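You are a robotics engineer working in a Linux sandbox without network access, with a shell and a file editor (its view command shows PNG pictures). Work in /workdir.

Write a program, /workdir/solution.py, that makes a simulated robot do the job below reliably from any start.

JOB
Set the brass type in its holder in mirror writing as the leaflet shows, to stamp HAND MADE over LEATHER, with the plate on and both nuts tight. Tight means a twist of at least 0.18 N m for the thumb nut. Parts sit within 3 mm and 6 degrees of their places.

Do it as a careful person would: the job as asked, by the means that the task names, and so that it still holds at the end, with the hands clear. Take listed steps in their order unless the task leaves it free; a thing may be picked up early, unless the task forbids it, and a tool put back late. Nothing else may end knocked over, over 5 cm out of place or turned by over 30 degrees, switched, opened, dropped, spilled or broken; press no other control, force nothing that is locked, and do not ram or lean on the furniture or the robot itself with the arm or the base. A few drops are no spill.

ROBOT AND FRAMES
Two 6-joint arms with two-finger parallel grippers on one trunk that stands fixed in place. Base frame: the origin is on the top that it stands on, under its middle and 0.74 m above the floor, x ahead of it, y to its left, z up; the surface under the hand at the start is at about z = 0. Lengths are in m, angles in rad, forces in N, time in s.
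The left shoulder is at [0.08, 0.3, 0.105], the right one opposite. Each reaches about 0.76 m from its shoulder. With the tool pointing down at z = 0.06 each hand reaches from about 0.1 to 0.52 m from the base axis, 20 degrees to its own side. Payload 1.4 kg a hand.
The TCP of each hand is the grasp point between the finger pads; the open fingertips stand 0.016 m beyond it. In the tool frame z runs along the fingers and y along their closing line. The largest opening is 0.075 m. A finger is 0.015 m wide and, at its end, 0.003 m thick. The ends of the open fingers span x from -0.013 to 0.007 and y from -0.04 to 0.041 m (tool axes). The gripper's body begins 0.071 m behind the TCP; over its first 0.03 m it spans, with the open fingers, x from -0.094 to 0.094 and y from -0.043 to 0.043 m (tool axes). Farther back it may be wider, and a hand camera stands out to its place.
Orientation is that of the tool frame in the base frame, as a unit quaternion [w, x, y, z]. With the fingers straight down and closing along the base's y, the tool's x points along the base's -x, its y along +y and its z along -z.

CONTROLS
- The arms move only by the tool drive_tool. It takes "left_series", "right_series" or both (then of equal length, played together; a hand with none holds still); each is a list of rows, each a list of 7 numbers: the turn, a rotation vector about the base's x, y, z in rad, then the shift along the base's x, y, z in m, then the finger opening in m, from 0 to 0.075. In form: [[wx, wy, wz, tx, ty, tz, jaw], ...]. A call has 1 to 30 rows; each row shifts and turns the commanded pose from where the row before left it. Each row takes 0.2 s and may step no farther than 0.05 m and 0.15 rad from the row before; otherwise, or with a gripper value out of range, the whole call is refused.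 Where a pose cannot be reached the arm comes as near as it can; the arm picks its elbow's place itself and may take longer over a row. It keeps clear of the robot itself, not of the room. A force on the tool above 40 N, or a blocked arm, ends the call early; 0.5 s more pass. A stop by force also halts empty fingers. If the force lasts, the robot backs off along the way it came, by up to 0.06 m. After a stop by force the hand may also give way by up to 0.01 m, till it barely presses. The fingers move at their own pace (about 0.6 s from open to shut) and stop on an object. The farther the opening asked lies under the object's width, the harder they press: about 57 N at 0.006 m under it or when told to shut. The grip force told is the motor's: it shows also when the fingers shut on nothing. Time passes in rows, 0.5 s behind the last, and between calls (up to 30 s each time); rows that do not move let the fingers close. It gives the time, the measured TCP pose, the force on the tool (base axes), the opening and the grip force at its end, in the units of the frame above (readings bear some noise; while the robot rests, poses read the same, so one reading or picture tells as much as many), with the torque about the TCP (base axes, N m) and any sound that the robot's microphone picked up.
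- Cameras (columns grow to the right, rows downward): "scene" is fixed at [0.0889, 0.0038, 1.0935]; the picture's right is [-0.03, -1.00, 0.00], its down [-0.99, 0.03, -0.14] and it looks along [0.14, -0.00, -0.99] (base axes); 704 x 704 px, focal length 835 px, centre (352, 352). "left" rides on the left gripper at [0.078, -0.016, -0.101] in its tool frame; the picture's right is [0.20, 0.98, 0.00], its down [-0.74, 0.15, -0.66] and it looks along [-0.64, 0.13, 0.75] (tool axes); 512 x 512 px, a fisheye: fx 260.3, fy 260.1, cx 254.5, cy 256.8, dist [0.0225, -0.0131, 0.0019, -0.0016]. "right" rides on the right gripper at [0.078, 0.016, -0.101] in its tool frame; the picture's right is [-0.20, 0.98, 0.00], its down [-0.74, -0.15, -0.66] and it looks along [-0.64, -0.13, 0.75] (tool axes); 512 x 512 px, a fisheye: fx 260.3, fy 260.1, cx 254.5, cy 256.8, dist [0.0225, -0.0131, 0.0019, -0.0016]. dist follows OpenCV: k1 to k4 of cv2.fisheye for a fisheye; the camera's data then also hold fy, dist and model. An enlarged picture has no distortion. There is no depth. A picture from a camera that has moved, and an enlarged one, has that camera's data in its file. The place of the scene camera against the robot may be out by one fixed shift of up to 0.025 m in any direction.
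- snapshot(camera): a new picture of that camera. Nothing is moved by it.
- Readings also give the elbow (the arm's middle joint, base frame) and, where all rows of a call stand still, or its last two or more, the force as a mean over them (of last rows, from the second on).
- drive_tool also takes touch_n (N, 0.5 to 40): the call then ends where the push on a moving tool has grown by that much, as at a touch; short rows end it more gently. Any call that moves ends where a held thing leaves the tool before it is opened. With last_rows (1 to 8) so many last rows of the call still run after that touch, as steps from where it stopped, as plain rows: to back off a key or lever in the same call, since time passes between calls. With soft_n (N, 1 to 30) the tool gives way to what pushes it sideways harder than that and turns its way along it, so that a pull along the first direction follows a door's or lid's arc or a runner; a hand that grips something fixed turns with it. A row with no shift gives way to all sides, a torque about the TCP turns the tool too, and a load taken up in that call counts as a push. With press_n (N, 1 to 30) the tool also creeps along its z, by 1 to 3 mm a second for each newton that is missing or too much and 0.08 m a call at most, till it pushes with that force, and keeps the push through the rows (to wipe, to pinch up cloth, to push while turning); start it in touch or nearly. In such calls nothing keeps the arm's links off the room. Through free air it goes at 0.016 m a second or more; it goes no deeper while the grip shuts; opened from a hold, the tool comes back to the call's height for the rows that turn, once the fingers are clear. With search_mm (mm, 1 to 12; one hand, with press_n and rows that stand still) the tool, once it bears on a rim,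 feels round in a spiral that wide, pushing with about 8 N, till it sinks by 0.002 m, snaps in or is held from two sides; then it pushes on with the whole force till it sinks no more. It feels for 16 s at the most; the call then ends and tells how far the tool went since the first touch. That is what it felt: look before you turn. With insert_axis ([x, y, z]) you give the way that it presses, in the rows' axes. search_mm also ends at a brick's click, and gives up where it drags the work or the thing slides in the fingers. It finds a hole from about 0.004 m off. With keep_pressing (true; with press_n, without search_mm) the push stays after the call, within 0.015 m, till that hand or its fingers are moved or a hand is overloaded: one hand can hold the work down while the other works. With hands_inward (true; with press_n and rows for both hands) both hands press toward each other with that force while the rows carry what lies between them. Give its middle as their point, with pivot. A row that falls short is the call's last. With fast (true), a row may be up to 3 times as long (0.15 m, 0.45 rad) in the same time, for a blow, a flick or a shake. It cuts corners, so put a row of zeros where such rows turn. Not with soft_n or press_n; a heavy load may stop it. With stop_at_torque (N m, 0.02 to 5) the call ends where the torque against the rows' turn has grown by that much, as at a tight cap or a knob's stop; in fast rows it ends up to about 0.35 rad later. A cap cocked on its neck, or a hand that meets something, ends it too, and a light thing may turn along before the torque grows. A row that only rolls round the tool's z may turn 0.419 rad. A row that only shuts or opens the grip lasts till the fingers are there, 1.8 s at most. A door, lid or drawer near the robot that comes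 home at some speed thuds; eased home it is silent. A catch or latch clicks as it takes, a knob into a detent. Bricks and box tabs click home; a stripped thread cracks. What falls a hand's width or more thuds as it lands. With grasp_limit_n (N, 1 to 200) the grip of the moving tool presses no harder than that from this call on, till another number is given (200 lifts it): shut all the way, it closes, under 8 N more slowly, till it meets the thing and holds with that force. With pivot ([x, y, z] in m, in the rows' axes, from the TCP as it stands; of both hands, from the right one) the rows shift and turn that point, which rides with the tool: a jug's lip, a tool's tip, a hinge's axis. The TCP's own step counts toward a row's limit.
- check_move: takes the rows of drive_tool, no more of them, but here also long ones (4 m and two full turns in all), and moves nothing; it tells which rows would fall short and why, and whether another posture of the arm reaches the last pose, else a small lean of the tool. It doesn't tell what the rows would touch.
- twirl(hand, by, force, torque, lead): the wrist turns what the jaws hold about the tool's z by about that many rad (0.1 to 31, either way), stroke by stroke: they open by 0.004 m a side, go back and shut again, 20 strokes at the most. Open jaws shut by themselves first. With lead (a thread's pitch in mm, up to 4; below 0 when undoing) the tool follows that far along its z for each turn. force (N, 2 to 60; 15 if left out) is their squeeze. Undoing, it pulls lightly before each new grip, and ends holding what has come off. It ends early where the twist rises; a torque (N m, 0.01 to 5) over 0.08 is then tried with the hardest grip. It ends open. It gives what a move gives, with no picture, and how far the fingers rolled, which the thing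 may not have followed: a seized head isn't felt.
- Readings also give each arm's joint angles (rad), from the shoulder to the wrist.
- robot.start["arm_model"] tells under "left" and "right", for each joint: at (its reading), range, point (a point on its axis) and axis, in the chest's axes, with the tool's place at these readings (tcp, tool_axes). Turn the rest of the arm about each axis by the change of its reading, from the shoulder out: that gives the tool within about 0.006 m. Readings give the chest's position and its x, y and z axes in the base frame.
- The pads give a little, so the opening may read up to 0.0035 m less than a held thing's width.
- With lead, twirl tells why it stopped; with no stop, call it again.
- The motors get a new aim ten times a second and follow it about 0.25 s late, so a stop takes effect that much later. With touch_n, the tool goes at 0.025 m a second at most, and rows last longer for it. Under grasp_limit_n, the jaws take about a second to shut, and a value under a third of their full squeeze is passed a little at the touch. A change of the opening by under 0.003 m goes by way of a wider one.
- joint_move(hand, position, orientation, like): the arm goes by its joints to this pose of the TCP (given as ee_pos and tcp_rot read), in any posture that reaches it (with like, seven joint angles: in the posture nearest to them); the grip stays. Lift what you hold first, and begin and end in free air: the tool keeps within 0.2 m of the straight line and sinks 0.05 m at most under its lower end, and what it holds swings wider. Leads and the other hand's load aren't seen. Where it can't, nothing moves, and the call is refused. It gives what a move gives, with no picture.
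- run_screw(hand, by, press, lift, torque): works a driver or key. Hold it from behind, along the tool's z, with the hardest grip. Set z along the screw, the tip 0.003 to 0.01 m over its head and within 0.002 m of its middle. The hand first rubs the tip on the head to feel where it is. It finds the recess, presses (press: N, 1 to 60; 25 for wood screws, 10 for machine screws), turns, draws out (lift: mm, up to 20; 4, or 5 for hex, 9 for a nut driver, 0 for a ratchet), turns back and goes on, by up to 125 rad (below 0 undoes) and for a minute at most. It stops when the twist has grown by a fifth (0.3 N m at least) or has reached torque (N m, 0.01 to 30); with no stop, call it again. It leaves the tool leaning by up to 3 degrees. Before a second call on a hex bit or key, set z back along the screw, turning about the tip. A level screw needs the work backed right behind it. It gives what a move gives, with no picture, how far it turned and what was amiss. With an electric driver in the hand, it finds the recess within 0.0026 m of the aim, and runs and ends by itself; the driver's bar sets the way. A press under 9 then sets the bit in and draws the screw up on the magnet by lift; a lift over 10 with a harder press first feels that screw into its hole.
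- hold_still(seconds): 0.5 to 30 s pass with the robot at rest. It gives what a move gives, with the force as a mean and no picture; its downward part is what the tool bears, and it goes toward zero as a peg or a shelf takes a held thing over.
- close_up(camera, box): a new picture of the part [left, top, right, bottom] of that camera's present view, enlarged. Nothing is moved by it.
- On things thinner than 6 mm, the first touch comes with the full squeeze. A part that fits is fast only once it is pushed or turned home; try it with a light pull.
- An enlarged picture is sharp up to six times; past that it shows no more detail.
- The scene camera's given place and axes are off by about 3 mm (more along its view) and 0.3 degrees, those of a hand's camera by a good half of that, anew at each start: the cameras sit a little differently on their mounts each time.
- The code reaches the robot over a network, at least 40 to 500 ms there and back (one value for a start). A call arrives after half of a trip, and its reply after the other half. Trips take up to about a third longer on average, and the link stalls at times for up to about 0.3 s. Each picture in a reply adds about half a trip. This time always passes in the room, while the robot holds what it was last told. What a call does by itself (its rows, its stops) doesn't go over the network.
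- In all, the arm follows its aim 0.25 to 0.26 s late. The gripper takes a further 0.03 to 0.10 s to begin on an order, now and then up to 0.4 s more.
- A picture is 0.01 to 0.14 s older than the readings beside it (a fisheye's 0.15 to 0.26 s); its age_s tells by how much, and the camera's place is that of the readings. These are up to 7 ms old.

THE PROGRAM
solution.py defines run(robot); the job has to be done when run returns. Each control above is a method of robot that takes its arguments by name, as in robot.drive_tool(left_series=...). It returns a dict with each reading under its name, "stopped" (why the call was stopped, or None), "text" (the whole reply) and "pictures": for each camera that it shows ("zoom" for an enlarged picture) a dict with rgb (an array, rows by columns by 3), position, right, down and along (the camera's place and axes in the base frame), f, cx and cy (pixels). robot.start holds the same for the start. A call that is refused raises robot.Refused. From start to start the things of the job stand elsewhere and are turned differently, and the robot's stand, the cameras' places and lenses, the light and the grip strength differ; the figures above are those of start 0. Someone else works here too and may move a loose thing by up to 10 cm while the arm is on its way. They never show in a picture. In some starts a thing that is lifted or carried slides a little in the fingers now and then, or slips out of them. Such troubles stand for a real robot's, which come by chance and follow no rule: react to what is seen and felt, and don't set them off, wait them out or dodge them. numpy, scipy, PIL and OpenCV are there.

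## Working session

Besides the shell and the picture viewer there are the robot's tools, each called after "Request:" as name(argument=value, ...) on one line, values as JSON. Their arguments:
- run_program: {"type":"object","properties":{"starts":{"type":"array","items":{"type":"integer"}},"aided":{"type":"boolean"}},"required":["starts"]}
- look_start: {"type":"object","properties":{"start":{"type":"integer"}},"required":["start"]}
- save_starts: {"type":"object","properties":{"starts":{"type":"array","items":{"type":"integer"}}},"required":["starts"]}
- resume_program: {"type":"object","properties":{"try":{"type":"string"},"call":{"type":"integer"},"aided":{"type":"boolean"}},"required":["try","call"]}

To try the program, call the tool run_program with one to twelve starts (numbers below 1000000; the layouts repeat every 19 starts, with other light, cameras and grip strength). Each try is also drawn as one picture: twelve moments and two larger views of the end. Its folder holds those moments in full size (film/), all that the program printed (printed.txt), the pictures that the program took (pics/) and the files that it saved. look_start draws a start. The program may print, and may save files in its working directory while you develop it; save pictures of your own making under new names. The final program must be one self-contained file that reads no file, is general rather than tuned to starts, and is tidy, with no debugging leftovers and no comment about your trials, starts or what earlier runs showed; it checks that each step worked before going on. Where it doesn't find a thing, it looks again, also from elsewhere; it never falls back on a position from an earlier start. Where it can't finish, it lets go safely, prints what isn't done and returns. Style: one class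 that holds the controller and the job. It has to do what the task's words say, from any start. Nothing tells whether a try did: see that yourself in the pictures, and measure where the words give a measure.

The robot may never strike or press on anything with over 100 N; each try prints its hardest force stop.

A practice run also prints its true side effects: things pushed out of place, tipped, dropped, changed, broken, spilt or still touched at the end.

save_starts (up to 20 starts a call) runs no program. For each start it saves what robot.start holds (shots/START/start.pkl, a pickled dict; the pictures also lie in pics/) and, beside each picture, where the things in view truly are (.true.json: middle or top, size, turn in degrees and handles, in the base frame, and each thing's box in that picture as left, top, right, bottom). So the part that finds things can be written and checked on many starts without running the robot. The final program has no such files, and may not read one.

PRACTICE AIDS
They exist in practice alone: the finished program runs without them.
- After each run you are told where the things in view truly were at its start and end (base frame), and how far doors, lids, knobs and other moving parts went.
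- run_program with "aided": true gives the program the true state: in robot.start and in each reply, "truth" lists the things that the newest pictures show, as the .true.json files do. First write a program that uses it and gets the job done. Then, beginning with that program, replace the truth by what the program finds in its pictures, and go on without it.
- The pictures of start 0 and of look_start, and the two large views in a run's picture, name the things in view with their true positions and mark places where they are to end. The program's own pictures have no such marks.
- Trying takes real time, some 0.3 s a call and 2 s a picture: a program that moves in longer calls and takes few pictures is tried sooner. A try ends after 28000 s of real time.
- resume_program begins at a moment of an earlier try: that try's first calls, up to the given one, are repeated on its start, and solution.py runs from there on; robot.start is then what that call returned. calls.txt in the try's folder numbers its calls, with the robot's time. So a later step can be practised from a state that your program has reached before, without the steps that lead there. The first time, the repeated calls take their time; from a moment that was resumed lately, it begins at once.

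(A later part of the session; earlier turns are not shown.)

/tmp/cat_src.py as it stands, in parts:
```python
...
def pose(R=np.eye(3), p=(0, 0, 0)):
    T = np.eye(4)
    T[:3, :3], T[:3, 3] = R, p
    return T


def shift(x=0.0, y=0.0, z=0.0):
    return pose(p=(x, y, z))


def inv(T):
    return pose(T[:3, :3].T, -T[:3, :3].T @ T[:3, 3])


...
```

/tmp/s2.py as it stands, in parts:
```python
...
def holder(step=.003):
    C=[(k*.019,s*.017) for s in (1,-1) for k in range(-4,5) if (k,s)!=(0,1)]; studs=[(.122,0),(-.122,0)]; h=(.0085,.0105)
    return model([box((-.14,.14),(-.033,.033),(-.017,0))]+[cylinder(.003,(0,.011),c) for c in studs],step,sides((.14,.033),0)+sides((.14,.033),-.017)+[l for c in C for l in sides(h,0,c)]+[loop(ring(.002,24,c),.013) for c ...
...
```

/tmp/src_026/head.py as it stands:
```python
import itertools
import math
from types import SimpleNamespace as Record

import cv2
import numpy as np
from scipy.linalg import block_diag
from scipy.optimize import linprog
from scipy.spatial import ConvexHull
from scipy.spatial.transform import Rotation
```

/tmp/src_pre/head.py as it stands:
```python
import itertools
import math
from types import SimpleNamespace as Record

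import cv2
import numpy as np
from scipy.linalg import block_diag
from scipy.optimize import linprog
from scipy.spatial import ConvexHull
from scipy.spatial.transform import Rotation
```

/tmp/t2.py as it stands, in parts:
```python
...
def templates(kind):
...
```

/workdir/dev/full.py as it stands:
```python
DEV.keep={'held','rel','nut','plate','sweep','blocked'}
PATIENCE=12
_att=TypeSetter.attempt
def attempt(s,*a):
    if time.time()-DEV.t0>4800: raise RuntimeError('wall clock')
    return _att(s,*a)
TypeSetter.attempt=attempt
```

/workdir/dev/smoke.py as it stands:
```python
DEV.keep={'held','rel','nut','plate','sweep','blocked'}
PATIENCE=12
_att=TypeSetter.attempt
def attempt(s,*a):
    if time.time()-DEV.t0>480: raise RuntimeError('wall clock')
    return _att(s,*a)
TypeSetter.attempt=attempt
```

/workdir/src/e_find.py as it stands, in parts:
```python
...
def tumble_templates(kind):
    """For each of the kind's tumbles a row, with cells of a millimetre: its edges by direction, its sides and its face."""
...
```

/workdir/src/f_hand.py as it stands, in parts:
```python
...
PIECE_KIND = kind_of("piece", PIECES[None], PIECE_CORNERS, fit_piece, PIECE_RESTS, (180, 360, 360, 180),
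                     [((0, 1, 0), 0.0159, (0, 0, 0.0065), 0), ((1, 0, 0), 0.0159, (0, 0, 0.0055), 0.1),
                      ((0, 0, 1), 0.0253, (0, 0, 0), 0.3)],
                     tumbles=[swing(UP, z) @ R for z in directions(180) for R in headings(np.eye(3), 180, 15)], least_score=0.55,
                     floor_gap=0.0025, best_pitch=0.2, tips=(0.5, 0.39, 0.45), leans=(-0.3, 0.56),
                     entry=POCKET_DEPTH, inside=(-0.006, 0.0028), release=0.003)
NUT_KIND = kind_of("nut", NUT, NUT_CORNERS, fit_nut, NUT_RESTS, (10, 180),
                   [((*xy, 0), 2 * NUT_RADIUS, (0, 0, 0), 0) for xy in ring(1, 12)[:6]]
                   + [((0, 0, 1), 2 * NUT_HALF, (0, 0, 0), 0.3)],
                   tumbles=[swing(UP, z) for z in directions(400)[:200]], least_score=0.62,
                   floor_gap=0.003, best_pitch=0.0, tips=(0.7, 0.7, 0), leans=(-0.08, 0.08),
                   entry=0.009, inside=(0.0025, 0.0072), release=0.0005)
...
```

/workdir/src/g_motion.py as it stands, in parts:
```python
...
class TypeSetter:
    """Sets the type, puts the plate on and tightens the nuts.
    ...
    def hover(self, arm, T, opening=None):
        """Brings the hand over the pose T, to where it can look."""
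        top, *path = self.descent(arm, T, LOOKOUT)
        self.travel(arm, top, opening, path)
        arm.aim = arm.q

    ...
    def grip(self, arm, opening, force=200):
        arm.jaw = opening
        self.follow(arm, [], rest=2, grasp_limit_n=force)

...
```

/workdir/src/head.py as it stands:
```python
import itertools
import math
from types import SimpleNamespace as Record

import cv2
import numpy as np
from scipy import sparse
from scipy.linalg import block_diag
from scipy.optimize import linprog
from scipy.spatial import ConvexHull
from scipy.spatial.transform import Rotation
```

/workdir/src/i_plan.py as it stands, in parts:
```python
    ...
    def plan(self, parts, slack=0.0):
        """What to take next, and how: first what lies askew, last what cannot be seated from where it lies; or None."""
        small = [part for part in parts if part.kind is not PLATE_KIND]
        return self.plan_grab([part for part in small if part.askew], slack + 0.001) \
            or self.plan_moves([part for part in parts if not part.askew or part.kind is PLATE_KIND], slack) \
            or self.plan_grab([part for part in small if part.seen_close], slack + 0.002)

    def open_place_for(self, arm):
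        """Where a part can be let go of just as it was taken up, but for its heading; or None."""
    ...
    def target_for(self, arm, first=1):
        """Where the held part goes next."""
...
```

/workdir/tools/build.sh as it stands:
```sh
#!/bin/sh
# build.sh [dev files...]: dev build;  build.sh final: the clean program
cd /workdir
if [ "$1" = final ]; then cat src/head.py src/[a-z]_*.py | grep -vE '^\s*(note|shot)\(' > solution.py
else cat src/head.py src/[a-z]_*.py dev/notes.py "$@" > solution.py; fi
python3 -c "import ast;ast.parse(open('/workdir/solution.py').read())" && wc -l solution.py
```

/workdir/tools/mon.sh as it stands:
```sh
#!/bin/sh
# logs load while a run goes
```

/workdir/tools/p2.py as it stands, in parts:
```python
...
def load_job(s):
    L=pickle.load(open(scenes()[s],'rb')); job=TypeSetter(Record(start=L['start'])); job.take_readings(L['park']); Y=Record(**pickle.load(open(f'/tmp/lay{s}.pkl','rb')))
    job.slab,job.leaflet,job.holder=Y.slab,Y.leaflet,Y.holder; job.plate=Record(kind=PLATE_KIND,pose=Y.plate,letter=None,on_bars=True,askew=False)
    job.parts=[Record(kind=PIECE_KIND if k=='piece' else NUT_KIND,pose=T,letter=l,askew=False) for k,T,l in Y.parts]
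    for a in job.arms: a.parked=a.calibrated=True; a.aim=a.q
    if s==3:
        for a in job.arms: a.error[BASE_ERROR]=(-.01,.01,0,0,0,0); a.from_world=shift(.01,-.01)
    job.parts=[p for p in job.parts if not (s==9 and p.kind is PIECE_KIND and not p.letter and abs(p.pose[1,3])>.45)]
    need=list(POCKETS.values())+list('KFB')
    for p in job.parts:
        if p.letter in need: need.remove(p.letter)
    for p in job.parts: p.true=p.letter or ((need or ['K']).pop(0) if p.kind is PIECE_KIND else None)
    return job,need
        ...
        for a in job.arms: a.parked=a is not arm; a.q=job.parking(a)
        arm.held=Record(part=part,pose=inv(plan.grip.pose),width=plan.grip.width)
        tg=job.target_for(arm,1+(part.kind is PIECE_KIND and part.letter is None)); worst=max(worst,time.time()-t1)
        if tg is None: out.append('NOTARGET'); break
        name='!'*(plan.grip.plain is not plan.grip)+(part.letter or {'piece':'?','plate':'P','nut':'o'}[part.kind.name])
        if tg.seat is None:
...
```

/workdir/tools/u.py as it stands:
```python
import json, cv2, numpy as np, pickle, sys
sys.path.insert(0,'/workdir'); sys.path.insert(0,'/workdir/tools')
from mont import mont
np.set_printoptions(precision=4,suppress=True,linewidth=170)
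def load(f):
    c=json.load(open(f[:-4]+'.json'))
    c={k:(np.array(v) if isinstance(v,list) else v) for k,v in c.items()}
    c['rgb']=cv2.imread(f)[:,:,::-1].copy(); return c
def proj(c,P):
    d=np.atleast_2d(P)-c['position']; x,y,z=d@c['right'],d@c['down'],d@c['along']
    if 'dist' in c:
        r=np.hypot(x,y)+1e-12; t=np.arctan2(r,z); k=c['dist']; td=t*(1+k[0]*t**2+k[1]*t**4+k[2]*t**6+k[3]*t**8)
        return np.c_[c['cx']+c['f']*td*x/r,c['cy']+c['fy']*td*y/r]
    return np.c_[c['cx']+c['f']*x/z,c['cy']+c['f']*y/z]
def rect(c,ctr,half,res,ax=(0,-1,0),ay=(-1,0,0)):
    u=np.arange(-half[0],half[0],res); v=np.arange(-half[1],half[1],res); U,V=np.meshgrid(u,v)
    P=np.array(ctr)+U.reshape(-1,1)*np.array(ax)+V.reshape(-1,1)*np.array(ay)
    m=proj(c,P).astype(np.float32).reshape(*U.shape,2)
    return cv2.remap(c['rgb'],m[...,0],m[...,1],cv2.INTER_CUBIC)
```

```bash
cd /workdir; python3 - <<'E'
s=open('tools/p2.py').read()
s=s.replace("on_bars=True,askew=False)","on_bars=True,askew=False,seen_close=False)").replace("letter=l,askew=False)","letter=l,askew=False,seen_close=True)").replace("width=plan.grip.width)\n","width=plan.grip.width,blind=plan.grip.blind,taken_at=part.pose@plan.grip.approach); arm.width=plan.grip.width\n")
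s=s.replace("tg=job.target_for(arm,1+(part.kind is PIECE_KIND and part.letter is None));","tg=job.open_place_for(arm) if plan.grip.blind else job.target_for(arm,1+(part.kind is PIECE_KIND and part.letter is None));")
s=s.replace("name='!'*(plan.grip.plain is not plan.grip)","name=('#' if plan.grip.blind else '!'*(plan.grip.plain is not plan.grip))")
open('tools/p2.py','w').write(s)
E
(python3 tools/p2.py 0 1 2 3 4 5 6 7 > /tmp/p2a.txt 2>&1 &) ; (python3 tools/p2.py 8 9 10 12 13 15 16 18 > /tmp/p2b.txt 2>&1 &); sh tools/build.sh dev/smoke.py; sleep 120; cat /tmp/p2a.txt /tmp/p2b.txt
```

```text
2432 solution.py
0 26 23s worst 5 Ar Er Er Ar Tr *l *l Al Dl Rl Dl Mr Er ?r>3 ?r>2 Nr ?r>3 ?l>2 Hl ?r>3 ?r>2 Hr unseen:L Pr or or
1 29 40s worst 11 Er Hr Tr *r Lr Ar Dl *l Al ?l>2 Nl Rl>2 Rl Ar>2 Ar ?r>3 ?r>2 Dr ?r>3 ?r>2 Mr ?l>3 ?l>2 El unseen:EH Pl ol !ol>2 ol
2 28 31s worst 10 Dl *l Al El Ml Hr Lr Tr Er Rr Hr *l El>2 Er Ar>2 Ar ?l>3 ?r>2 Nr ?l>3 ?l>2 Al !?l>3 ?l>2 Dl Pl ol or
8 28 29s worst 7 Dl Al Hl Dl *l *l Al Rl Nl El Ar Er Er>2 Er ?r>2 Mr ?r>3 ?l>2 Tl ?r>3 ?r>2 Hr !?l>3 ?l>2 Ll Pl ol or
9 25 20s worst 5 Er Nr Ar *r Hr Hr Ar Tr *r Mr Lr Rl Al Dl>2 Dl Er>2 El Dl>2 Dl ?l>3 ?l>2 El Pl ol or
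10 24 12s worst 2 Hr Ar Lr Ar Hr Er Dr Tr Er Mr *l Nl Dl Er ?r>2 Rr>2 Rr Al>2 Ar ?l>2 *r Pr or or
12 28 31s worst 6 Ar Hr Er *r Rr Ar Er Lr Nl Al Er>2 Er Mr>2 Mr Dr>2 Dr Dr>2 Dr ?r>3 ?r>2 Hr ?l>3 ?r>2 Tr unseen:* Pr or or
13 25 22s worst 5 Er Nr Hr Ar Ar Lr Hr Dr Tr *l El Dl *l Rl>2 Rl ?l>3 ?r>2 Ml ?l>3 ?l>2 Al unseen:E Pr ol unseen nut
```

Request:
run_program(starts=[21])

```text
start 21: the program ran to its end; ended at 206 s after 68 calls; force stops 0; side effects: none; picture: runs/027_start21/film.png
truly, at the start (base frame, m): type holder middle [0.305, 0.005, 0.027], turned -90.0 degrees; letter h type middle [0.262, -0.278, 0.025], turned 162.0 degrees; letter a type middle [0.242, -0.068, 0.025], turned -29.0 degrees; letter n type middle [0.51, 0.067, 0.009], turned 114.0 degrees; letter d type middle [0.446, 0.263, 0.025], turned -12.0 degrees; letter m type middle [0.42, 0.374, 0.013], turned -166.0 degrees; letter a type middle [0.223, 0.221, 0.009], turned -158.0 degrees; letter d type middle [0.523, 0.304, 0.008], turned -165.0 degrees; letter e type middle [0.185, 0.15, 0.013], turned -175.0 degrees; diamond type middle [0.214, 0.331, 0.013], turned -107.0 degrees; letter l type middle [0.447, -0.196, 0.025], turned 131.0 degrees; letter e type middle [0.215, -0.195, 0.013], turned -19.0 degrees; letter a type middle [0.204, -0.238, 0.013], turned -177.0 degrees; letter t type middle [0.506, -0.228, 0.013], turned -109.0 degrees; letter h type middle [0.345, -0.369, 0.013], turned 36.0 degrees; letter e type middle [0.187, -0.125, 0.013], turned 77.0 degrees
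truly, at the end (base frame, m): type holder middle [0.305, 0.005, 0.027], turned -90.0 degrees; letter h type middle [0.262, -0.278, 0.025], turned 162.0 degrees; letter a type middle [0.242, -0.068, 0.025], turned -29.0 degrees; letter n type middle [0.51, 0.067, 0.009], turned 114.0 degrees; letter d type middle [0.446, 0.263, 0.025], turned -12.0 degrees; letter m type middle [0.42, 0.374, 0.013], turned -166.0 degrees; letter a type middle [0.223, 0.221, 0.009], turned -158.0 degrees; letter d type middle [0.523, 0.304, 0.008], turned -165.0 degrees; letter e type middle [0.185, 0.15, 0.013], turned -175.0 degrees; diamond type middle [0.214, 0.331, 0.013], turned -107.0 degrees; letter l type middle [0.288, -0.052, 0.033], turned -90.0 degrees; letter e type middle [0.215, -0.195, 0.013], turned -19.0 degrees; letter a type middle [0.204, -0.238, 0.013], turned -177.0 degrees; letter t type middle [0.506, -0.228, 0.013], turned -109.0 degrees; letter h type middle [0.322, -0.071, 0.033], turned 90.0 degrees; letter e type middle [0.187, -0.125, 0.013], turned 77.0 degrees
CRASH Traceback (most recent call last):
  File "solution.py", line 2405, in run
    try: main(job)
         ~~~~^^^^^
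  File "solution.py", line 2409, in main
    job.run()
    ~~~~~~~^^
  File "solution.py", line 2363, in run
    in_order = self.attempt(self.step) if in_order else self.attempt(self.recover, self.survey)
               ~~~~~~~~~~~~^^^^^^^^^^^
  File "solution.py", line 2430, in attempt
    if time.time()-DEV.t0>480: raise RuntimeError('wall clock')
                               ^^^^^^^^^^^^^^^^^^^^^^^^^^^^^^^^
RuntimeError: wall clock
```

```bash
cd /workdir; cat /tmp/p2a.txt /tmp/p2b.txt; d=$(ls -d runs/*_start21 | tail -1); echo $d; cut -c1-200 $d/log.txt | grep -v " cal \|travel" | head -120
```

```text
0 26 23s worst 5 Ar Er Er Ar Tr *l *l Al Dl Rl Dl Mr Er ?r>3 ?r>2 Nr ?r>3 ?l>2 Hl ?r>3 ?r>2 Hr unseen:L Pr or or
1 29 40s worst 11 Er Hr Tr *r Lr Ar Dl *l Al ?l>2 Nl Rl>2 Rl Ar>2 Ar ?r>3 ?r>2 Dr ?r>3 ?r>2 Mr ?l>3 ?l>2 El unseen:EH Pl ol !ol>2 ol
2 28 31s worst 10 Dl *l Al El Ml Hr Lr Tr Er Rr Hr *l El>2 Er Ar>2 Ar ?l>3 ?r>2 Nr ?l>3 ?l>2 Al !?l>3 ?l>2 Dl Pl ol or
3 27 32s worst 9 Er Ar Hr *r Mr Hr Dr Tr Al *l Dl Nl ?r>2 Rr ?r>3 ?l>2 El ?r>3 ?l>2 El !Al>2 Ar unseen:L Pr or or>2 or
4 27 37s worst 8 Ar Er Hr Ar Hr Nr *l El Rl Ml Tr Lr Er>2 Er Dr>2 Dr ?l>2 Dl ?l>3 ?l>2 Al ?l>3 ?r>2 *r Pr or ol
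5 25 18s worst 5 Hr Er Rr *r Dr Ar Hr *r Er Al Nl Dl Lr Er>2 Er Tr>2 Tr Mr>2 Mr ?r>3 ?r>2 Ar Pr or ol
6 26 19s worst 3 Nr Er Hr Er Dl *l Ll Al *l Dl Er Tr Mr>2 Mr Rr>2 Rr Ar>2 Ar Hr>2 Hr ?r>3 ?r>2 Al Pl ol or
7 25 17s worst 3 Al El Ml Tl Nl Rl Er Lr Ar Dl *l *l Hr Hr Dr>2 Dl ?r>3 ?r>2 Ar ?r>3 ?l>2 El Pl ol or
8 28 29s worst 7 Dl Al Hl Dl *l *l Al Rl Nl El Ar Er Er>2 Er ?r>2 Mr ?r>3 ?l>2 Tl ?r>3 ?r>2 Hr !?l>3 ?l>2 Ll Pl ol or
9 25 20s worst 5 Er Nr Ar *r Hr Hr Ar Tr *r Mr Lr Rl Al Dl>2 Dl Er>2 El Dl>2 Dl ?l>3 ?l>2 El Pl ol or
10 24 12s worst 2 Hr Ar Lr Ar Hr Er Dr Tr Er Mr *l Nl Dl Er ?r>2 Rr>2 Rr Al>2 Ar ?l>2 *r Pr or or
12 28 31s worst 6 Ar Hr Er *r Rr Ar Er Lr Nl Al Er>2 Er Mr>2 Mr Dr>2 Dr Dr>2 Dr ?r>3 ?r>2 Hr ?l>3 ?r>2 Tr unseen:* Pr or or
13 25 22s worst 5 Er Nr Hr Ar Ar Lr Hr Dr Tr *l El Dl *l Rl>2 Rl ?l>3 ?r>2 Ml ?l>3 ?l>2 Al unseen:E Pr ol unseen nut
15 25 20s worst 3 Rl Al *l *l Dl Hr Tr Er Ar Mr Nl El Dl Ll>2 Ll Hl>2 Hr Ar>2 Ar ?r>3 ?r>2 Er Pr or unseen nut
16 23 15s worst 4 Ar Er Tr Ar *l *l Nl Ml El Ll Al Dl Rl ?l>3 ?r>2 Hr ?r>3 ?r>2 Dl unseen:EH Pl ol or
18 26 31s worst 8 Er Nr Tr Mr Lr Ar Hr Rr Ar Er *r Dr Dl Hr>2 Hr Ar>2 Ar *r>2 *r ?r>3 ?l>2 Er Pr or or>2 or
runs/027_start21
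12 5/40/5 plate 0.93 [0.427 0.015 0.026]
12 5/46/11 holder [0.95, 0.41, 0.34, 0.33, 0.33, 0.32, 0.29, 0.32]
12 5/46/11 holder votes -1.74 of 6
12 5/71/35 survey [] [('H', [0.256, -0.269, 0.025]), ('A', [0.197, -0.23, 0.013]), ('E', [0.208, -0.187, 0.013]), ('E', [0.18, -0.117, 0.013]), ('A', [0.234, -0.059, 0.024]), ('piece', [0.214, 0.229, 
26 85/222/52 calibrated [1 1 1 1 1 1 1 1 1 1 1 1] [  2.  19.   7.  35.  18. -42.   8.  -1.   3.   2.   6.  -3.   4. -17.   1.  -1.   0.  -1.  -2.   0.   2.]
26 85/222/52 holder votes 4.16 of 6
42 148/351/68 calibrated [1 1 1 1 1 1 1 1 1 1 1 1] [ 14.   9.   6. -52. -28.  20.  10.   5.   1. -18.   8.   4.  -3.  -6.  -2.  -2.   1.  -0.   1.  -2.  -0.]
42 148/351/68 holder votes 3.53 of 6
42 148/352/69 take L right moves 1 cost 0.50 [ 0.44  -0.186  0.024] tool pitch 29 side -0 head 131
44 157/366/70 relocate L L score 1.12 [-1.5  1.8 -0.5 -0.4  0.4  0.8] 
44 157/366/70 above -0.7 moved [-0.8 -1.6  0.2]
45 160/370/70 down off [ 0.5 -0.5  0.  -0.1 -0.1 -0. ]
46 162/374/70 width 14.9 of 15.9
48 164/381/70 held near 0.92
48 164/381/70 held share 0.92 n 207 [-0.58 -1.33  0.49  0.12 -0.12  0.08] y 1.33
48 164/381/70 held letter L L 0.89
48 164/381/70 seat (0.056999999999999995, -0.017) pitch 20 side 0 head -90
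48 164/381/70 corners [((-1, -1), 9.4), ((-1, 1), 8.8), ((1, -1), 8.0), ((1, 1), 7.4)]
50 170/398/70 same 0.90 of 0.92 [-0.01  0.04  0.01 -0.03 -0.18  0.02]
50 170/398/70 holder share 0.94 310 [ 0.56 -1.04 -0.76  0.05  0.12 -0.04]
51 172/403/70 over [ 0.7 -1.2 13.8] (-1, -1)
52 177/416/70 eased [ 0.4 -1.   0.3]
55 180/426/70 holder share 0.94 348 [-0.26 -0.26  0.22  0.1   0.21  0.08]
55 180/426/70 seated L share 0.93 [ 0.13  0.46 -0.    0.07 -0.46 -0.19] 0.94 L 0.94
55 180/427/71 take H right moves 1 cost 0.42 [ 0.339 -0.36   0.013] tool pitch 14 side -0 head -144
57 185/436/71 relocate H H score 1.16 [-3.3  0.1 -0.3 -0.1  0.1 -0.1] 
57 185/436/71 above -0.4 moved [-3.  -2.   0.1]
58 188/440/71 down off [ 0.4  0.1 -0.7  0.1 -0.   0.3]
59 189/443/71 width 15.1 of 15.9
61 191/451/71 held near 0.91
61 191/451/71 held share 0.91 n 233 [ 0.73  1.15  0.62 -0.11 -0.17  0.19] y 1.15
61 191/451/71 held letter H H 0.91
61 191/451/71 seat (0.076, 0.017) pitch 14 side -0 head -90
61 191/451/71 corners [((-1, -1), 10.3), ((1, -1), 9.0), ((1, 1), 8.5), ((-1, 1), np.float64(8.1))]
63 195/466/72 same 0.92 of 0.91 [ 0.03  0.    0.05 -0.06 -0.06  0.07]
63 195/466/72 holder share 0.95 296 [ 0.6   0.16 -0.42  0.38 -0.23 -0.07]
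64 198/473/72 over [ 0.6  1.3 13. ] (-1, -1)
65 202/486/72 eased [ 0.6  1.  -0.2]
68 206/497/72 holder share 0.91 323 [-0.52 -0.77  0.32 -0.35  0.09  0.11]
68 206/497/72 seated H share 0.95 [ 0.05  0.01 -0.01 -0.19 -0.31 -0.03] 0.94 H 0.94
68 206/497/72 Traceback (most recent call last):
  File "solution.py", line 2405, in run
    try: main(job)
         ~~~~^^^^^
  File "solution.py", line 2409, in main
    job.run()
    ~~~~~~~^^
  File "solution.py", line 2363, in run
    in_order = self.attempt(self.step) if in_order else self.attempt(self.recover, self.survey)
               ~~~~~~~~~~~~^^^^^^^^^^^
  File "solution.py", line 2430, in attempt
    if time.time()-DEV.t0>480: raise RuntimeError('wall clock')
                               ^^^^^^^^^^^^^^^^^^^^^^^^^^^^^^^^
RuntimeError: wall clock
```

```bash
cd /workdir; cat > dev/drop.py <<'E'
# practice of the recovery: lets a piece fall over the holder, in runs in which none has slipped by itself
DROP=Record(rng=np.random.default_rng(os.getpid()),slips=0,done=0)
DROP.at=sorted(DROP.rng.choice(np.arange(7,17),2,replace=False))
_note=note
def note(*a):
    if a and a[0]=='slip': DROP.slips+=1
    _note(*a)
_ease=TypeSetter.ease_in
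def ease_in(s,arm,seat):
    if DROP.slips<=DROP.done<2 and len(s.filled)>=DROP.at[DROP.done]:
        DROP.done+=1
        s.hover(arm,shift(*DROP.rng.normal(0,.008,2),DROP.rng.uniform(0,.015))@s.holder@seat@inv(arm.held.pose))
        note('DROP',DROP.done)
        s.robot.drive_tool(**{arm.name+'_series':[[0]*6+[0.03]]*3})
        s.grip(arm,0.0)
    _ease(s,arm,seat)
TypeSetter.ease_in=ease_in
E
sh tools/build.sh dev/full.py dev/drop.py; /usr/bin/time -v python3 -c "
exec(open('tools/lib.py').read())
for k in (PIECE_KIND,NUT_KIND): k.templates=tumble_templates(k); print(k.templates.shape,k.templates.nnz)
" 2>&1 | egrep "Maximum res|^\(|Elapsed"; free -m; cp -r src /tmp/src_028; cat tools/mon.sh
```

```text
2449 solution.py
               total        used        free      shared  buff/cache   available
Mem:            3984         343        3635          13         244        3641
Swap:              0           0           0
#!/bin/sh
# logs load while a run goes
```

```bash
cd /workdir; python3 -c "
exec(open('tools/lib.py').read())
import resource
print(resource.getrusage(0).ru_maxrss/1e3)
for k in (PIECE_KIND,NUT_KIND):
    t=time.time(); k.templates=tumble_templates(k); print(k.templates.shape,k.templates.nnz,time.time()-t)
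print(resource.getrusage(0).ru_maxrss/1e3)
"; cat /tmp/mon.txt | awk '{print $4}' | sort -n | tail -3; (nohup sh tools/mon.sh 170 >/dev/null 2>&1 &)
```

```text
98.496
(2160, 15210) 1588556 5.744566917419434
(200, 15210) 159557 1.24098801612854
132.032
1550
1556
1568
```

Request:
run_program(starts=[42,44,46,47,48,49,50,52,54,55,56])

```text
start 42: the program ran to its end; ended at 1618 s after 701 calls; force stops 0; side effects: none; picture: runs/028_start42/film.png
truly, at the start (base frame, m): type holder middle [0.305, -0.095, 0.027], turned -90.0 degrees; letter h type middle [0.501, -0.242, 0.013], turned 164.0 degrees; letter a type middle [0.386, -0.331, 0.025], turned -21.0 degrees; letter n type middle [0.222, -0.115, 0.013], turned -8.0 degrees; letter d type middle [0.526, 0.099, 0.008], turned 3.0 degrees; letter m type middle [0.302, 0.191, 0.025], turned 50.0 degrees; letter a type middle [0.246, 0.289, 0.008], turned 72.0 degrees; letter d type middle [0.244, 0.196, 0.025], turned 152.0 degrees; letter e type middle [0.423, 0.172, 0.025], turned -122.0 degrees; diamond type middle [0.511, -0.025, 0.008], turned 158.0 degrees; letter l type middle [0.462, -0.444, 0.025], turned 30.0 degrees; letter e type middle [0.244, -0.077, 0.025], turned -24.0 degrees; letter a type middle [0.479, -0.365, 0.025], turned 163.0 degrees; letter t type middle [0.508, -0.145, 0.013], turned 87.0 degrees; letter h type middle [0.417, -0.411, 0.025], turned -55.0 degrees; letter e type middle [0.178, -0.302, 0.013], turned 13.0 degrees
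truly, at the end (base frame, m): type holder middle [0.305, -0.095, 0.027], turned -90.0 degrees; letter h type middle [0.288, -0.076, 0.033], turned -90.0 degrees; letter a type middle [0.322, -0.058, 0.033], turned -90.0 degrees; letter n type middle [0.322, -0.133, 0.033], turned 90.0 degrees; letter d type middle [0.323, -0.038, 0.033], turned -90.0 degrees; letter m type middle [0.322, -0.076, 0.033], turned -91.0 degrees; letter a type middle [0.322, -0.152, 0.033], turned -90.0 degrees; letter d type middle [0.322, -0.115, 0.033], turned -90.0 degrees; letter e type middle [0.323, -0.019, 0.033], turned -90.0 degrees; diamond type middle [0.287, -0.171, 0.033], turned -90.0 degrees; letter l type middle [0.288, -0.152, 0.033], turned -90.0 degrees; letter e type middle [0.288, -0.057, 0.033], turned -90.0 degrees; letter a type middle [0.288, -0.114, 0.033], turned -90.0 degrees; letter t type middle [0.288, -0.095, 0.033], turned -91.0 degrees; letter h type middle [0.322, -0.172, 0.033], turned 90.0 degrees; letter e type middle [0.288, -0.133, 0.033], turned -90.0 degrees
The type is set, the plate is on and both nuts are tight.

start 44: the program ran to its end; ended at 1238 s after 507 calls; force stops 0; side effects: none; picture: runs/028_start44/film.png
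truly, at the start (base frame, m): type holder middle [0.255, 0.005, 0.027], turned -90.0 degrees; letter a type middle [0.475, -0.229, 0.008], turned -86.0 degrees; letter n type middle [0.32, 0.02, 0.025], turned 36.0 degrees; letter d type middle [0.324, 0.262, 0.025], turned -48.0 degrees; letter m type middle [0.191, 0.219, 0.025], turned -164.0 degrees; letter a type middle [0.325, 0.338, 0.025], turned 108.0 degrees; letter d type middle [0.135, 0.013, 0.013], turned -173.0 degrees; letter e type middle [0.199, -0.052, 0.025], turned 162.0 degrees; diamond type middle [0.487, 0.244, 0.013], turned 107.0 degrees; letter l type middle [0.318, 0.076, 0.025], turned 37.0 degrees; letter e type middle [0.204, -0.228, 0.025], turned -95.0 degrees; letter a type middle [0.4, -0.289, 0.025], turned 25.0 degrees; letter t type middle [0.201, -0.27, 0.025], turned -50.0 degrees; letter h type middle [0.454, -0.139, 0.013], turned 102.0 degrees; letter e type middle [0.354, -0.227, 0.025], turned 25.0 degrees; letter r type middle [0.134, 0.199, 0.013], turned 116.0 degrees
truly, at the end (base frame, m): type holder middle [0.255, 0.005, 0.027], turned -90.0 degrees; letter h type middle [0.238, 0.024, 0.033], turned 90.0 degrees; letter a type middle [0.475, -0.229, 0.008], turned -86.0 degrees; letter n type middle [0.272, -0.033, 0.033], turned 90.0 degrees; letter d type middle [0.272, -0.014, 0.033], turned -90.0 degrees; letter m type middle [0.272, 0.024, 0.033], turned -90.0 degrees; letter a type middle [0.272, -0.052, 0.033], turned -91.0 degrees; letter d type middle [0.258, 0.06, 0.037], turned -50.0 degrees; letter e type middle [0.238, -0.033, 0.033], turned -90.0 degrees; diamond type middle [0.238, 0.081, 0.033], turned 90.0 degrees; letter l type middle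 [0.238, -0.052, 0.033], turned -90.0 degrees; letter e type middle [0.272, 0.081, 0.033], turned -90.0 degrees; letter a type middle [0.272, 0.043, 0.033], turned -91.0 degrees; letter t type middle [0.238, 0.005, 0.033], turned -90.0 degrees; letter h type middle [0.272, -0.071, 0.033], turned 90.0 degrees; letter e type middle [0.238, 0.043, 0.033], turned -90.0 degrees
Not done: set the type D R A; put the plate on; tighten 2 of the nuts (something lies on a pocket).

start 46: the program ran to its end; ended at 1813 s after 716 calls; force stops 0; side effects: none; picture: runs/028_start46/film.png
truly, at the start (base frame, m): type holder middle [0.305, 0.005, 0.027], turned -90.0 degrees; letter h type middle [0.407, -0.368, 0.008], turned -112.0 degrees; letter a type middle [0.243, -0.026, 0.025], turned -88.0 degrees; letter n type middle [0.501, 0.312, 0.013], turned -55.0 degrees; letter d type middle [0.542, 0.259, 0.013], turned -55.0 degrees; letter m type middle [0.497, 0.219, 0.009], turned 160.0 degrees; letter a type middle [0.176, 0.19, 0.013], turned -102.0 degrees; letter d type middle [0.442, 0.313, 0.025], turned 59.0 degrees; letter e type middle [0.205, 0.12, 0.013], turned 66.0 degrees; diamond type middle [0.268, 0.333, 0.025], turned 101.0 degrees; letter l type middle [0.517, -0.074, 0.008], turned 144.0 degrees; letter e type middle [0.222, -0.306, 0.013], turned -136.0 degrees; letter a type middle [0.25, -0.265, 0.025], turned 103.0 degrees; letter t type middle [0.517, -0.273, 0.009], turned 71.0 degrees; letter h type middle [0.237, -0.136, 0.025], turned 85.0 degrees; letter e type middle [0.213, -0.231, 0.013], turned 46.0 degrees
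truly, at the end (base frame, m): type holder middle [0.306, 0.005, 0.027], turned -90.0 degrees; letter h type middle [0.323, -0.071, 0.033], turned -90.0 degrees; letter a type middle [0.323, -0.052, 0.033], turned -90.0 degrees; letter n type middle [0.323, -0.033, 0.033], turned -90.0 degrees; letter d type middle [0.324, 0.062, 0.033], turned -90.0 degrees; letter m type middle [0.323, 0.024, 0.033], turned -90.0 degrees; letter a type middle [0.323, 0.043, 0.033], turned -90.0 degrees; letter d type middle [0.323, -0.014, 0.033], turned -90.0 degrees; letter e type middle [0.324, 0.081, 0.033], turned -90.0 degrees; diamond type middle [0.29, 0.081, 0.033], turned 90.0 degrees; letter l type middle [0.288, -0.052, 0.033], turned -90.0 degrees; letter e type middle [0.289, -0.033, 0.033], turned -90.0 degrees; letter a type middle [0.289, -0.014, 0.033], turned -90.0 degrees; letter t type middle [0.289, 0.005, 0.033], turned -90.0 degrees; letter h type middle [0.289, 0.024, 0.033], turned 90.0 degrees; letter e type middle [0.289, 0.043, 0.033], turned -90.0 degrees
The type is set, the plate is on and both nuts are tight.

start 47: the program ran to its end; ended at 2843 s after 701 calls; force stops 0; side effects: none; picture: runs/028_start47/film.png
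truly, at the start (base frame, m): type holder middle [0.305, -0.045, 0.027], turned -90.0 degrees; letter h type middle [0.214, -0.075, 0.013], turned -149.0 degrees; letter a type middle [0.297, -0.368, 0.025], turned -147.0 degrees; letter n type middle [0.205, 0.027, 0.013], turned 47.0 degrees; letter d type middle [0.377, -0.059, 0.025], turned 56.0 degrees; letter m type middle [0.218, -0.164, 0.013], turned 134.0 degrees; letter a type middle [0.28, 0.143, 0.025], turned 73.0 degrees; letter d type middle [0.404, 0.289, 0.025], turned 158.0 degrees; letter e type middle [0.196, 0.247, 0.009], turned 73.0 degrees; letter l type middle [0.372, -0.167, 0.025], turned 102.0 degrees; letter e type middle [0.389, -0.353, 0.025], turned 154.0 degrees; letter a type middle [0.373, -0.125, 0.025], turned 155.0 degrees; letter t type middle [0.294, -0.271, 0.025], turned 144.0 degrees; letter h type middle [0.324, -0.33, 0.025], turned -78.0 degrees; letter e type middle [0.511, -0.084, 0.013], turned 9.0 degrees; letter r type middle [0.516, 0.224, 0.013], turned -85.0 degrees
truly, at the end (base frame, m): type holder middle [0.305, -0.045, 0.027], turned -90.0 degrees; letter h type middle [0.288, -0.026, 0.033], turned -90.0 degrees; letter a type middle [0.322, -0.007, 0.033], turned -90.0 degrees; letter n type middle [0.322, -0.083, 0.033], turned 90.0 degrees; letter d type middle [0.393, -0.089, 0.02], turned 80.0 degrees; letter m type middle [0.322, -0.026, 0.033], turned -90.0 degrees; letter a type middle [0.322, -0.102, 0.033], turned -90.0 degrees; letter d type middle [0.322, -0.064, 0.033], turned -90.0 degrees; letter e type middle [0.265, 0.188, 0.021], turned 32.0 degrees; diamond type middle [0.288, 0.031, 0.033], turned -89.0 degrees; letter l type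 middle [0.288, -0.102, 0.033], turned -90.0 degrees; letter e type middle [0.322, 0.031, 0.033], turned -90.0 degrees; letter a type middle [0.288, -0.064, 0.033], turned -90.0 degrees; letter t type middle [0.294, -0.271, 0.025], turned 144.0 degrees; letter h type middle [0.322, -0.121, 0.033], turned 90.0 degrees; letter e type middle [0.288, -0.007, 0.033], turned -90.0 degrees
CRASH Traceback (most recent call last):
  File "solution.py", line 2405, in run
    try: main(job)
         ~~~~^^^^^
  File "solution.py", line 2409, in main
    job.run()
    ~~~~~~~^^
  File "solution.py", line 2363, in run
    in_order = self.attempt(self.step) if in_order else self.attempt(self.recover, self.survey)
               ~~~~~~~~~~~~^^^^^^^^^^^
  File "solution.py", line 2430, in attempt
    if time.time()-DEV.t0>4800: raise RuntimeError('wall clock')
                                ^^^^^^^^^^^^^^^^^^^^^^^^^^^^^^^^
RuntimeError: wall clock

start 48: the program ran to its end; ended at 1699 s after 715 calls; force stops 0; side effects: none; picture: runs/028_start48/film.png
truly, at the start (base frame, m): type holder middle [0.305, -0.145, 0.027], turned -90.0 degrees; letter h type middle [0.268, -0.48, 0.025], turned 107.0 degrees; letter a type middle [0.212, -0.442, 0.013], turned -170.0 degrees; letter n type middle [0.446, 0.104, 0.025], turned 32.0 degrees; letter d type middle [0.234, 0.231, 0.013], turned -49.0 degrees; letter m type middle [0.479, 0.049, 0.025], turned -156.0 degrees; letter a type middle [0.527, 0.103, 0.013], turned -68.0 degrees; letter d type middle [0.184, 0.003, 0.013], turned -101.0 degrees; letter e type middle [0.201, -0.217, 0.013], turned -173.0 degrees; diamond type middle [0.34, 0.204, 0.025], turned 26.0 degrees; letter l type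 middle [0.181, -0.15, 0.013], turned 19.0 degrees; letter e type middle [0.239, -0.192, 0.025], turned 26.0 degrees; letter a type middle [0.393, -0.39, 0.025], turned 107.0 degrees; letter t type middle [0.378, -0.174, 0.025], turned -71.0 degrees; letter h type middle [0.515, -0.426, 0.013], turned 5.0 degrees; letter e type middle [0.446, -0.45, 0.025], turned 90.0 degrees
truly, at the end (base frame, m): type holder middle [0.305, -0.145, 0.027], turned -90.0 degrees; letter h type middle [0.322, -0.222, 0.033], turned 89.0 degrees; letter a type middle [0.288, -0.165, 0.033], turned -90.0 degrees; letter n type middle [0.322, -0.184, 0.033], turned 90.0 degrees; letter d type middle [0.322, -0.088, 0.033], turned -90.0 degrees; letter m type middle [0.322, -0.127, 0.033], turned -90.0 degrees; letter a type middle [0.322, -0.203, 0.033], turned -90.0 degrees; letter d type middle [0.322, -0.165, 0.033], turned -90.0 degrees; letter e type middle [0.288, -0.108, 0.033], turned -90.0 degrees; diamond type middle [0.289, -0.069, 0.033], turned -90.0 degrees; letter l type middle [0.288, -0.202, 0.033], turned -90.0 degrees; letter e type middle [0.288, -0.183, 0.033], turned -90.0 degrees; letter a type middle [0.322, -0.108, 0.033], turned -91.0 degrees; letter t type middle [0.288, -0.145, 0.033], turned -90.0 degrees; letter h type middle [0.288, -0.127, 0.033], turned 90.0 degrees; letter e type middle [0.322, -0.069, 0.033], turned -90.0 degrees
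The type is set, the plate is on and both nuts are tight.

start 49: the program ran to its end; ended at 2159 s after 862 calls; force stops 0; side effects: none; picture: runs/028_start49/film.png
truly, at the start (base frame, m): type holder middle [0.255, -0.095, 0.027], turned -90.0 degrees; letter h type middle [0.377, -0.409, 0.025], turned 150.0 degrees; letter a type middle [0.155, -0.145, 0.013], turned 175.0 degrees; letter n type middle [0.194, 0.032, 0.025], turned -121.0 degrees; letter d type middle [0.133, 0.201, 0.013], turned -104.0 degrees; letter m type middle [0.348, 0.157, 0.025], turned 25.0 degrees; letter a type middle [0.192, 0.215, 0.025], turned 42.0 degrees; letter d type middle [0.354, 0.204, 0.025], turned 126.0 degrees; letter e type middle [0.467, -0.072, 0.008], turned 29.0 degrees; diamond type middle [0.36, 0.276, 0.013], turned 146.0 degrees; letter l type middle [0.172, -0.476, 0.008], turned 55.0 degrees; letter e type middle [0.388, -0.287, 0.025], turned -151.0 degrees; letter a type middle [0.166, -0.068, 0.008], turned -127.0 degrees; letter t type middle [0.45, -0.326, 0.013], turned -55.0 degrees; letter h type middle [0.334, -0.44, 0.025], turned 7.0 degrees; letter e type middle [0.311, -0.063, 0.025], turned -171.0 degrees
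truly, at the end (base frame, m): type holder middle [0.255, -0.095, 0.027], turned -90.0 degrees; letter h type middle [0.272, -0.171, 0.033], turned -90.0 degrees; letter a type middle [0.272, -0.057, 0.033], turned -90.0 degrees; letter n type middle [0.272, -0.133, 0.033], turned -90.0 degrees; letter d type middle [0.272, -0.114, 0.033], turned -90.0 degrees; letter m type middle [0.272, -0.076, 0.033], turned -90.0 degrees; letter a type middle [0.238, -0.114, 0.033], turned -90.0 degrees; letter d type middle [0.272, -0.038, 0.033], turned -90.0 degrees; letter e type middle [0.238, -0.057, 0.033], turned -90.0 degrees; diamond type middle [0.238, -0.019, 0.033], turned 90.0 degrees; letter l type middle [0.238, -0.152, 0.033], turned -91.0 degrees; letter e type middle [0.272, -0.019, 0.033], turned -90.0 degrees; letter a type middle [0.272, -0.152, 0.033], turned -90.0 degrees; letter t type middle [0.238, -0.095, 0.033], turned -90.0 degrees; letter h type middle [0.238, -0.076, 0.033], turned 90.0 degrees; letter e type middle [0.238, -0.133, 0.033], turned -90.0 degrees
The type is set, the plate is on and both nuts are tight.

start 50: the program ran to its end; ended at 1647 s after 722 calls; force stops 0; side effects: none; picture: runs/028_start50/film.png
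truly, at the start (base frame, m): type holder middle [0.33, -0.18, 0.027], turned 94.0 degrees; letter h type middle [0.204, -0.217, 0.013], turned -167.0 degrees; letter a type middle [0.269, -0.486, 0.025], turned 88.0 degrees; letter n type middle [0.456, 0.189, 0.025], turned 108.0 degrees; letter d type middle [0.293, 0.179, 0.025], turned -33.0 degrees; letter m type middle [0.404, 0.169, 0.025], turned -23.0 degrees; letter a type middle [0.416, 0.119, 0.025], turned -125.0 degrees; letter d type middle [0.317, 0.222, 0.013], turned -92.0 degrees; letter e type middle [0.249, 0.075, 0.025], turned 113.0 degrees; diamond type middle [0.516, 0.11, 0.008], turned -173.0 degrees; letter l type middle [0.527, -0.395, 0.013], turned -54.0 degrees; letter e type middle [0.205, -0.415, 0.013], turned -79.0 degrees; letter a type middle [0.197, -0.006, 0.013], turned -60.0 degrees; letter t type middle [0.218, -0.305, 0.009], turned 107.0 degrees; letter h type middle [0.436, -0.339, 0.025], turned -89.0 degrees; letter e type middle [0.187, -0.335, 0.013], turned 167.0 degrees
truly, at the end (base frame, m): type holder middle [0.33, -0.18, 0.027], turned 94.0 degrees; letter h type middle [0.348, -0.198, 0.033], turned -86.0 degrees; letter a type middle [0.315, -0.22, 0.033], turned 94.0 degrees; letter n type middle [0.31, -0.144, 0.033], turned 95.0 degrees; letter d type middle [0.312, -0.163, 0.033], turned 94.0 degrees; letter m type middle [0.314, -0.2, 0.033], turned 94.0 degrees; letter a type middle [0.309, -0.125, 0.033], turned 94.0 degrees; letter d type middle [0.317, -0.238, 0.033], turned 93.0 degrees; letter e type middle [0.318, -0.257, 0.033], turned 94.0 degrees; diamond type middle [0.341, -0.104, 0.033], turned -86.0 degrees; letter l type middle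 [0.343, -0.123, 0.033], turned 94.0 degrees; letter e type middle [0.344, -0.142, 0.033], turned 94.0 degrees; letter a type middle [0.346, -0.161, 0.033], turned 94.0 degrees; letter t type middle [0.347, -0.179, 0.033], turned 94.0 degrees; letter h type middle [0.308, -0.106, 0.033], turned -86.0 degrees; letter e type middle [0.349, -0.217, 0.033], turned 94.0 degrees
The type is set, the plate is on and both nuts are tight.

start 52: the program ran to its end; ended at 2772 s after 909 calls; force stops 0; side effects: none; picture: runs/028_start52/film.png
truly, at the start (base frame, m): type holder middle [0.205, -0.095, 0.027], turned -90.0 degrees; letter h type middle [0.107, -0.287, 0.008], turned 176.0 degrees; letter a type middle [0.381, -0.382, 0.025], turned -62.0 degrees; letter n type middle [0.261, -0.079, 0.025], turned -176.0 degrees; letter d type middle [0.307, 0.275, 0.013], turned -96.0 degrees; letter m type middle [0.331, 0.148, 0.025], turned 100.0 degrees; letter a type middle [0.12, 0.259, 0.013], turned 85.0 degrees; letter d type middle [0.147, 0.284, 0.008], turned -136.0 degrees; letter e type middle [0.204, 0.119, 0.025], turned 73.0 degrees; diamond type middle [0.338, 0.188, 0.025], turned 60.0 degrees; letter l type middle [0.312, -0.444, 0.025], turned -44.0 degrees; letter e type middle [0.086, -0.162, 0.013], turned 28.0 degrees; letter a type middle [0.403, -0.205, 0.013], turned 23.0 degrees; letter t type middle [0.401, -0.139, 0.009], turned -111.0 degrees; letter h type middle [0.112, -0.415, 0.013], turned 37.0 degrees; letter e type middle [0.399, -0.331, 0.013], turned 51.0 degrees
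truly, at the end (base frame, m): type holder middle [0.205, -0.095, 0.027], turned -90.0 degrees; letter h type middle [0.107, -0.287, 0.008], turned 176.0 degrees; letter a type middle [0.188, -0.114, 0.033], turned -90.0 degrees; letter n type middle [0.222, -0.133, 0.033], turned 89.0 degrees; letter d type middle [0.222, -0.038, 0.033], turned -90.0 degrees; letter m type middle [0.222, -0.076, 0.033], turned -90.0 degrees; letter e type middle [0.222, -0.019, 0.033], turned -90.0 degrees; diamond type middle [0.188, -0.019, 0.033], turned 90.0 degrees; letter l type middle [0.188, -0.152, 0.033], turned -90.0 degrees; letter e type middle [0.188, -0.057, 0.033], turned -90.0 degrees; letter a type middle [0.222, -0.057, 0.033], turned -90.0 degrees; letter t type middle [0.189, -0.095, 0.033], turned -90.0 degrees; letter h type middle [0.188, -0.076, 0.033], turned -90.0 degrees; letter e type middle [0.188, -0.133, 0.033], turned -90.0 degrees; letter r type middle [0.188, -0.038, 0.033], turned -90.0 degrees; diamond type middle [0.189, -0.171, 0.033], turned -90.0 degrees
CRASH Traceback (most recent call last):
  File "solution.py", line 2405, in run
    try: main(job)
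         ~~~~^^^^^
  File "solution.py", line 2409, in main
    job.run()
    ~~~~~~~^^
  File "solution.py", line 2367, in run
    if not self.attempt(self.recover, self.park):
           ~~~~~~~~~~~~^^^^^^^^^^^^^^^^^^^^^^^^^
  File "solution.py", line 2430, in attempt
    if time.time()-DEV.t0>4800: raise RuntimeError('wall clock')
                                ^^^^^^^^^^^^^^^^^^^^^^^^^^^^^^^^
RuntimeError: wall clock

start 54: the program ran to its end; ended at 1666 s after 613 calls; force stops 0; side effects: none; picture: runs/028_start54/film.png
truly, at the start (base frame, m): type holder middle [0.305, 0.105, 0.027], turned -90.0 degrees; letter h type middle [0.211, 0.022, 0.013], turned -72.0 degrees; letter a type middle [0.531, -0.161, 0.013], turned -162.0 degrees; letter n type middle [0.379, 0.1, 0.025], turned -56.0 degrees; letter d type middle [0.507, 0.221, 0.013], turned 73.0 degrees; letter m type middle [0.266, 0.367, 0.025], turned -18.0 degrees; letter a type middle [0.344, 0.478, 0.013], turned -76.0 degrees; letter d type middle [0.508, 0.038, 0.013], turned 159.0 degrees; letter e type middle [0.517, 0.17, 0.009], turned -73.0 degrees; diamond type middle [0.25, 0.412, 0.025], turned 57.0 degrees; letter l type middle [0.506, 0.084, 0.013], turned -79.0 degrees; letter e type middle [0.214, -0.104, 0.013], turned 171.0 degrees; letter a type middle [0.412, -0.147, 0.025], turned -159.0 degrees; letter t type middle [0.218, 0.156, 0.013], turned -140.0 degrees; letter h type middle [0.509, -0.177, 0.008], turned 58.0 degrees; letter e type middle [0.419, -0.062, 0.025], turned -118.0 degrees
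truly, at the end (base frame, m): type holder middle [0.305, 0.105, 0.027], turned -90.0 degrees; letter h type middle [0.322, 0.029, 0.033], turned -90.0 degrees; letter a type middle [0.322, 0.143, 0.033], turned -90.0 degrees; letter n type middle [0.322, 0.067, 0.033], turned -90.0 degrees; letter d type middle [0.322, 0.162, 0.033], turned -90.0 degrees; letter m type middle [0.322, 0.124, 0.033], turned -90.0 degrees; letter a type middle [0.322, 0.048, 0.033], turned -90.0 degrees; letter d type middle [0.322, 0.086, 0.033], turned -90.0 degrees; letter e type middle [0.322, 0.181, 0.033], turned -90.0 degrees; diamond type middle [0.288, 0.181, 0.033], turned 90.0 degrees; letter l type middle [0.288, 0.048, 0.033], turned -90.0 degrees; letter e type middle [0.288, 0.143, 0.033], turned -91.0 degrees; letter a type middle [0.288, 0.086, 0.033], turned -90.0 degrees; letter t type middle [0.288, 0.105, 0.033], turned -90.0 degrees; letter h type middle [0.288, 0.124, 0.033], turned -90.0 degrees; letter e type middle [0.288, 0.067, 0.033], turned -90.0 degrees
Not done: put the plate on; tighten 2 of the nuts (no part that is needed is found within reach).

start 55: the program ran to its end; ended at 1814 s after 682 calls; force stops 0; side effects: none; picture: runs/028_start55/film.png
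truly, at the start (base frame, m): type holder middle [0.305, -0.095, 0.027], turned -90.0 degrees; letter h type middle [0.192, -0.143, 0.013], turned -135.0 degrees; letter a type middle [0.476, -0.343, 0.025], turned 92.0 degrees; letter n type middle [0.243, -0.056, 0.025], turned 65.0 degrees; letter d type middle [0.359, 0.207, 0.025], turned 47.0 degrees; letter m type middle [0.367, 0.016, 0.025], turned 154.0 degrees; letter a type middle [0.474, 0.136, 0.025], turned -172.0 degrees; letter d type middle [0.24, 0.13, 0.025], turned 120.0 degrees; letter e type middle [0.264, 0.254, 0.025], turned -15.0 degrees; diamond type middle [0.179, 0.028, 0.013], turned -52.0 degrees; letter l type middle [0.502, -0.238, 0.013], turned 122.0 degrees; letter e type middle [0.202, -0.232, 0.013], turned -144.0 degrees; letter a type middle [0.422, -0.375, 0.025], turned -174.0 degrees; letter h type middle [0.238, -0.463, 0.013], turned 6.0 degrees; letter e type middle [0.216, -0.339, 0.013], turned -76.0 degrees; letter r type middle [0.266, 0.291, 0.013], turned 127.0 degrees
truly, at the end (base frame, m): type holder middle [0.305, -0.095, 0.027], turned -90.0 degrees; letter h type middle [0.322, -0.171, 0.033], turned 90.0 degrees; letter a type middle [0.323, -0.152, 0.033], turned -90.0 degrees; letter n type middle [0.322, -0.133, 0.033], turned 90.0 degrees; letter d type middle [0.322, -0.038, 0.033], turned -90.0 degrees; letter m type middle [0.323, -0.076, 0.033], turned -90.0 degrees; letter a type middle [0.323, -0.057, 0.033], turned -89.0 degrees; letter d type middle [0.322, -0.114, 0.033], turned -90.0 degrees; letter e type middle [0.289, -0.057, 0.033], turned -90.0 degrees; diamond type middle [0.289, -0.019, 0.033], turned -90.0 degrees; letter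 l type middle [0.288, -0.152, 0.033], turned -90.0 degrees; letter e type middle [0.323, -0.019, 0.033], turned -90.0 degrees; letter a type middle [0.288, -0.114, 0.033], turned -90.0 degrees; letter t type middle [0.289, -0.095, 0.033], turned -90.0 degrees; letter h type middle [0.289, -0.076, 0.033], turned 90.0 degrees; letter e type middle [0.289, -0.133, 0.033], turned -90.0 degrees
The type is set, the plate is on and both nuts are tight.

start 56: the program ran to its end; ended at 754 s after 284 calls; force stops 0; side effects: none; picture: runs/028_start56/film.png
truly, at the start (base frame, m): type holder middle [0.305, -0.195, 0.027], turned -90.0 degrees; letter h type middle [0.503, -0.193, 0.013], turned -162.0 degrees; letter a type middle [0.39, -0.533, 0.025], turned 84.0 degrees; letter n type middle [0.256, -0.016, 0.025], turned -64.0 degrees; letter d type middle [0.262, 0.193, 0.013], turned -40.0 degrees; letter m type middle [0.185, -0.073, 0.013], turned -113.0 degrees; letter a type middle [0.439, 0.087, 0.025], turned -90.0 degrees; letter d type middle [0.217, -0.025, 0.013], turned 36.0 degrees; letter e type middle [0.205, -0.223, 0.008], turned 125.0 degrees; diamond type middle [0.451, 0.125, 0.025], turned 66.0 degrees; letter l type middle [0.512, -0.322, 0.013], turned 178.0 degrees; letter e type middle [0.176, -0.461, 0.013], turned -31.0 degrees; letter a type middle [0.208, -0.41, 0.013], turned -146.0 degrees; letter t type middle [0.372, -0.364, 0.025], turned -108.0 degrees; letter h type middle [0.193, -0.327, 0.013], turned -173.0 degrees; letter e type middle [0.448, -0.537, 0.025], turned 112.0 degrees
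truly, at the end (base frame, m): type holder middle [0.305, -0.195, 0.027], turned -90.0 degrees; letter h type middle [0.322, -0.271, 0.033], turned -90.0 degrees; letter a type middle [0.321, -0.157, 0.033], turned -90.0 degrees; letter n type middle [0.322, -0.233, 0.033], turned -90.0 degrees; letter d type middle [0.262, 0.193, 0.013], turned -40.0 degrees; letter m type middle [0.322, -0.176, 0.033], turned -90.0 degrees; letter a type middle [0.439, 0.087, 0.025], turned -90.0 degrees; letter d type middle [0.217, -0.025, 0.013], turned 36.0 degrees; letter e type middle [0.205, -0.223, 0.008], turned 125.0 degrees; diamond type middle [0.451, 0.125, 0.025], turned 66.0 degrees; letter l type middle [0.288, -0.252, 0.033], turned -90.0 degrees; letter e type middle [0.319, -0.138, 0.033], turned 90.0 degrees; letter a type middle [0.288, -0.214, 0.033], turned -90.0 degrees; letter t type middle [0.288, -0.195, 0.033], turned -91.0 degrees; letter h type middle [0.193, -0.327, 0.013], turned -173.0 degrees; letter e type middle [0.324, -0.119, 0.033], turned -90.0 degrees
Not done: set the type D D A * E H E *; put the plate on; tighten 2 of the nuts (the fingers did not get round a piece).
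```

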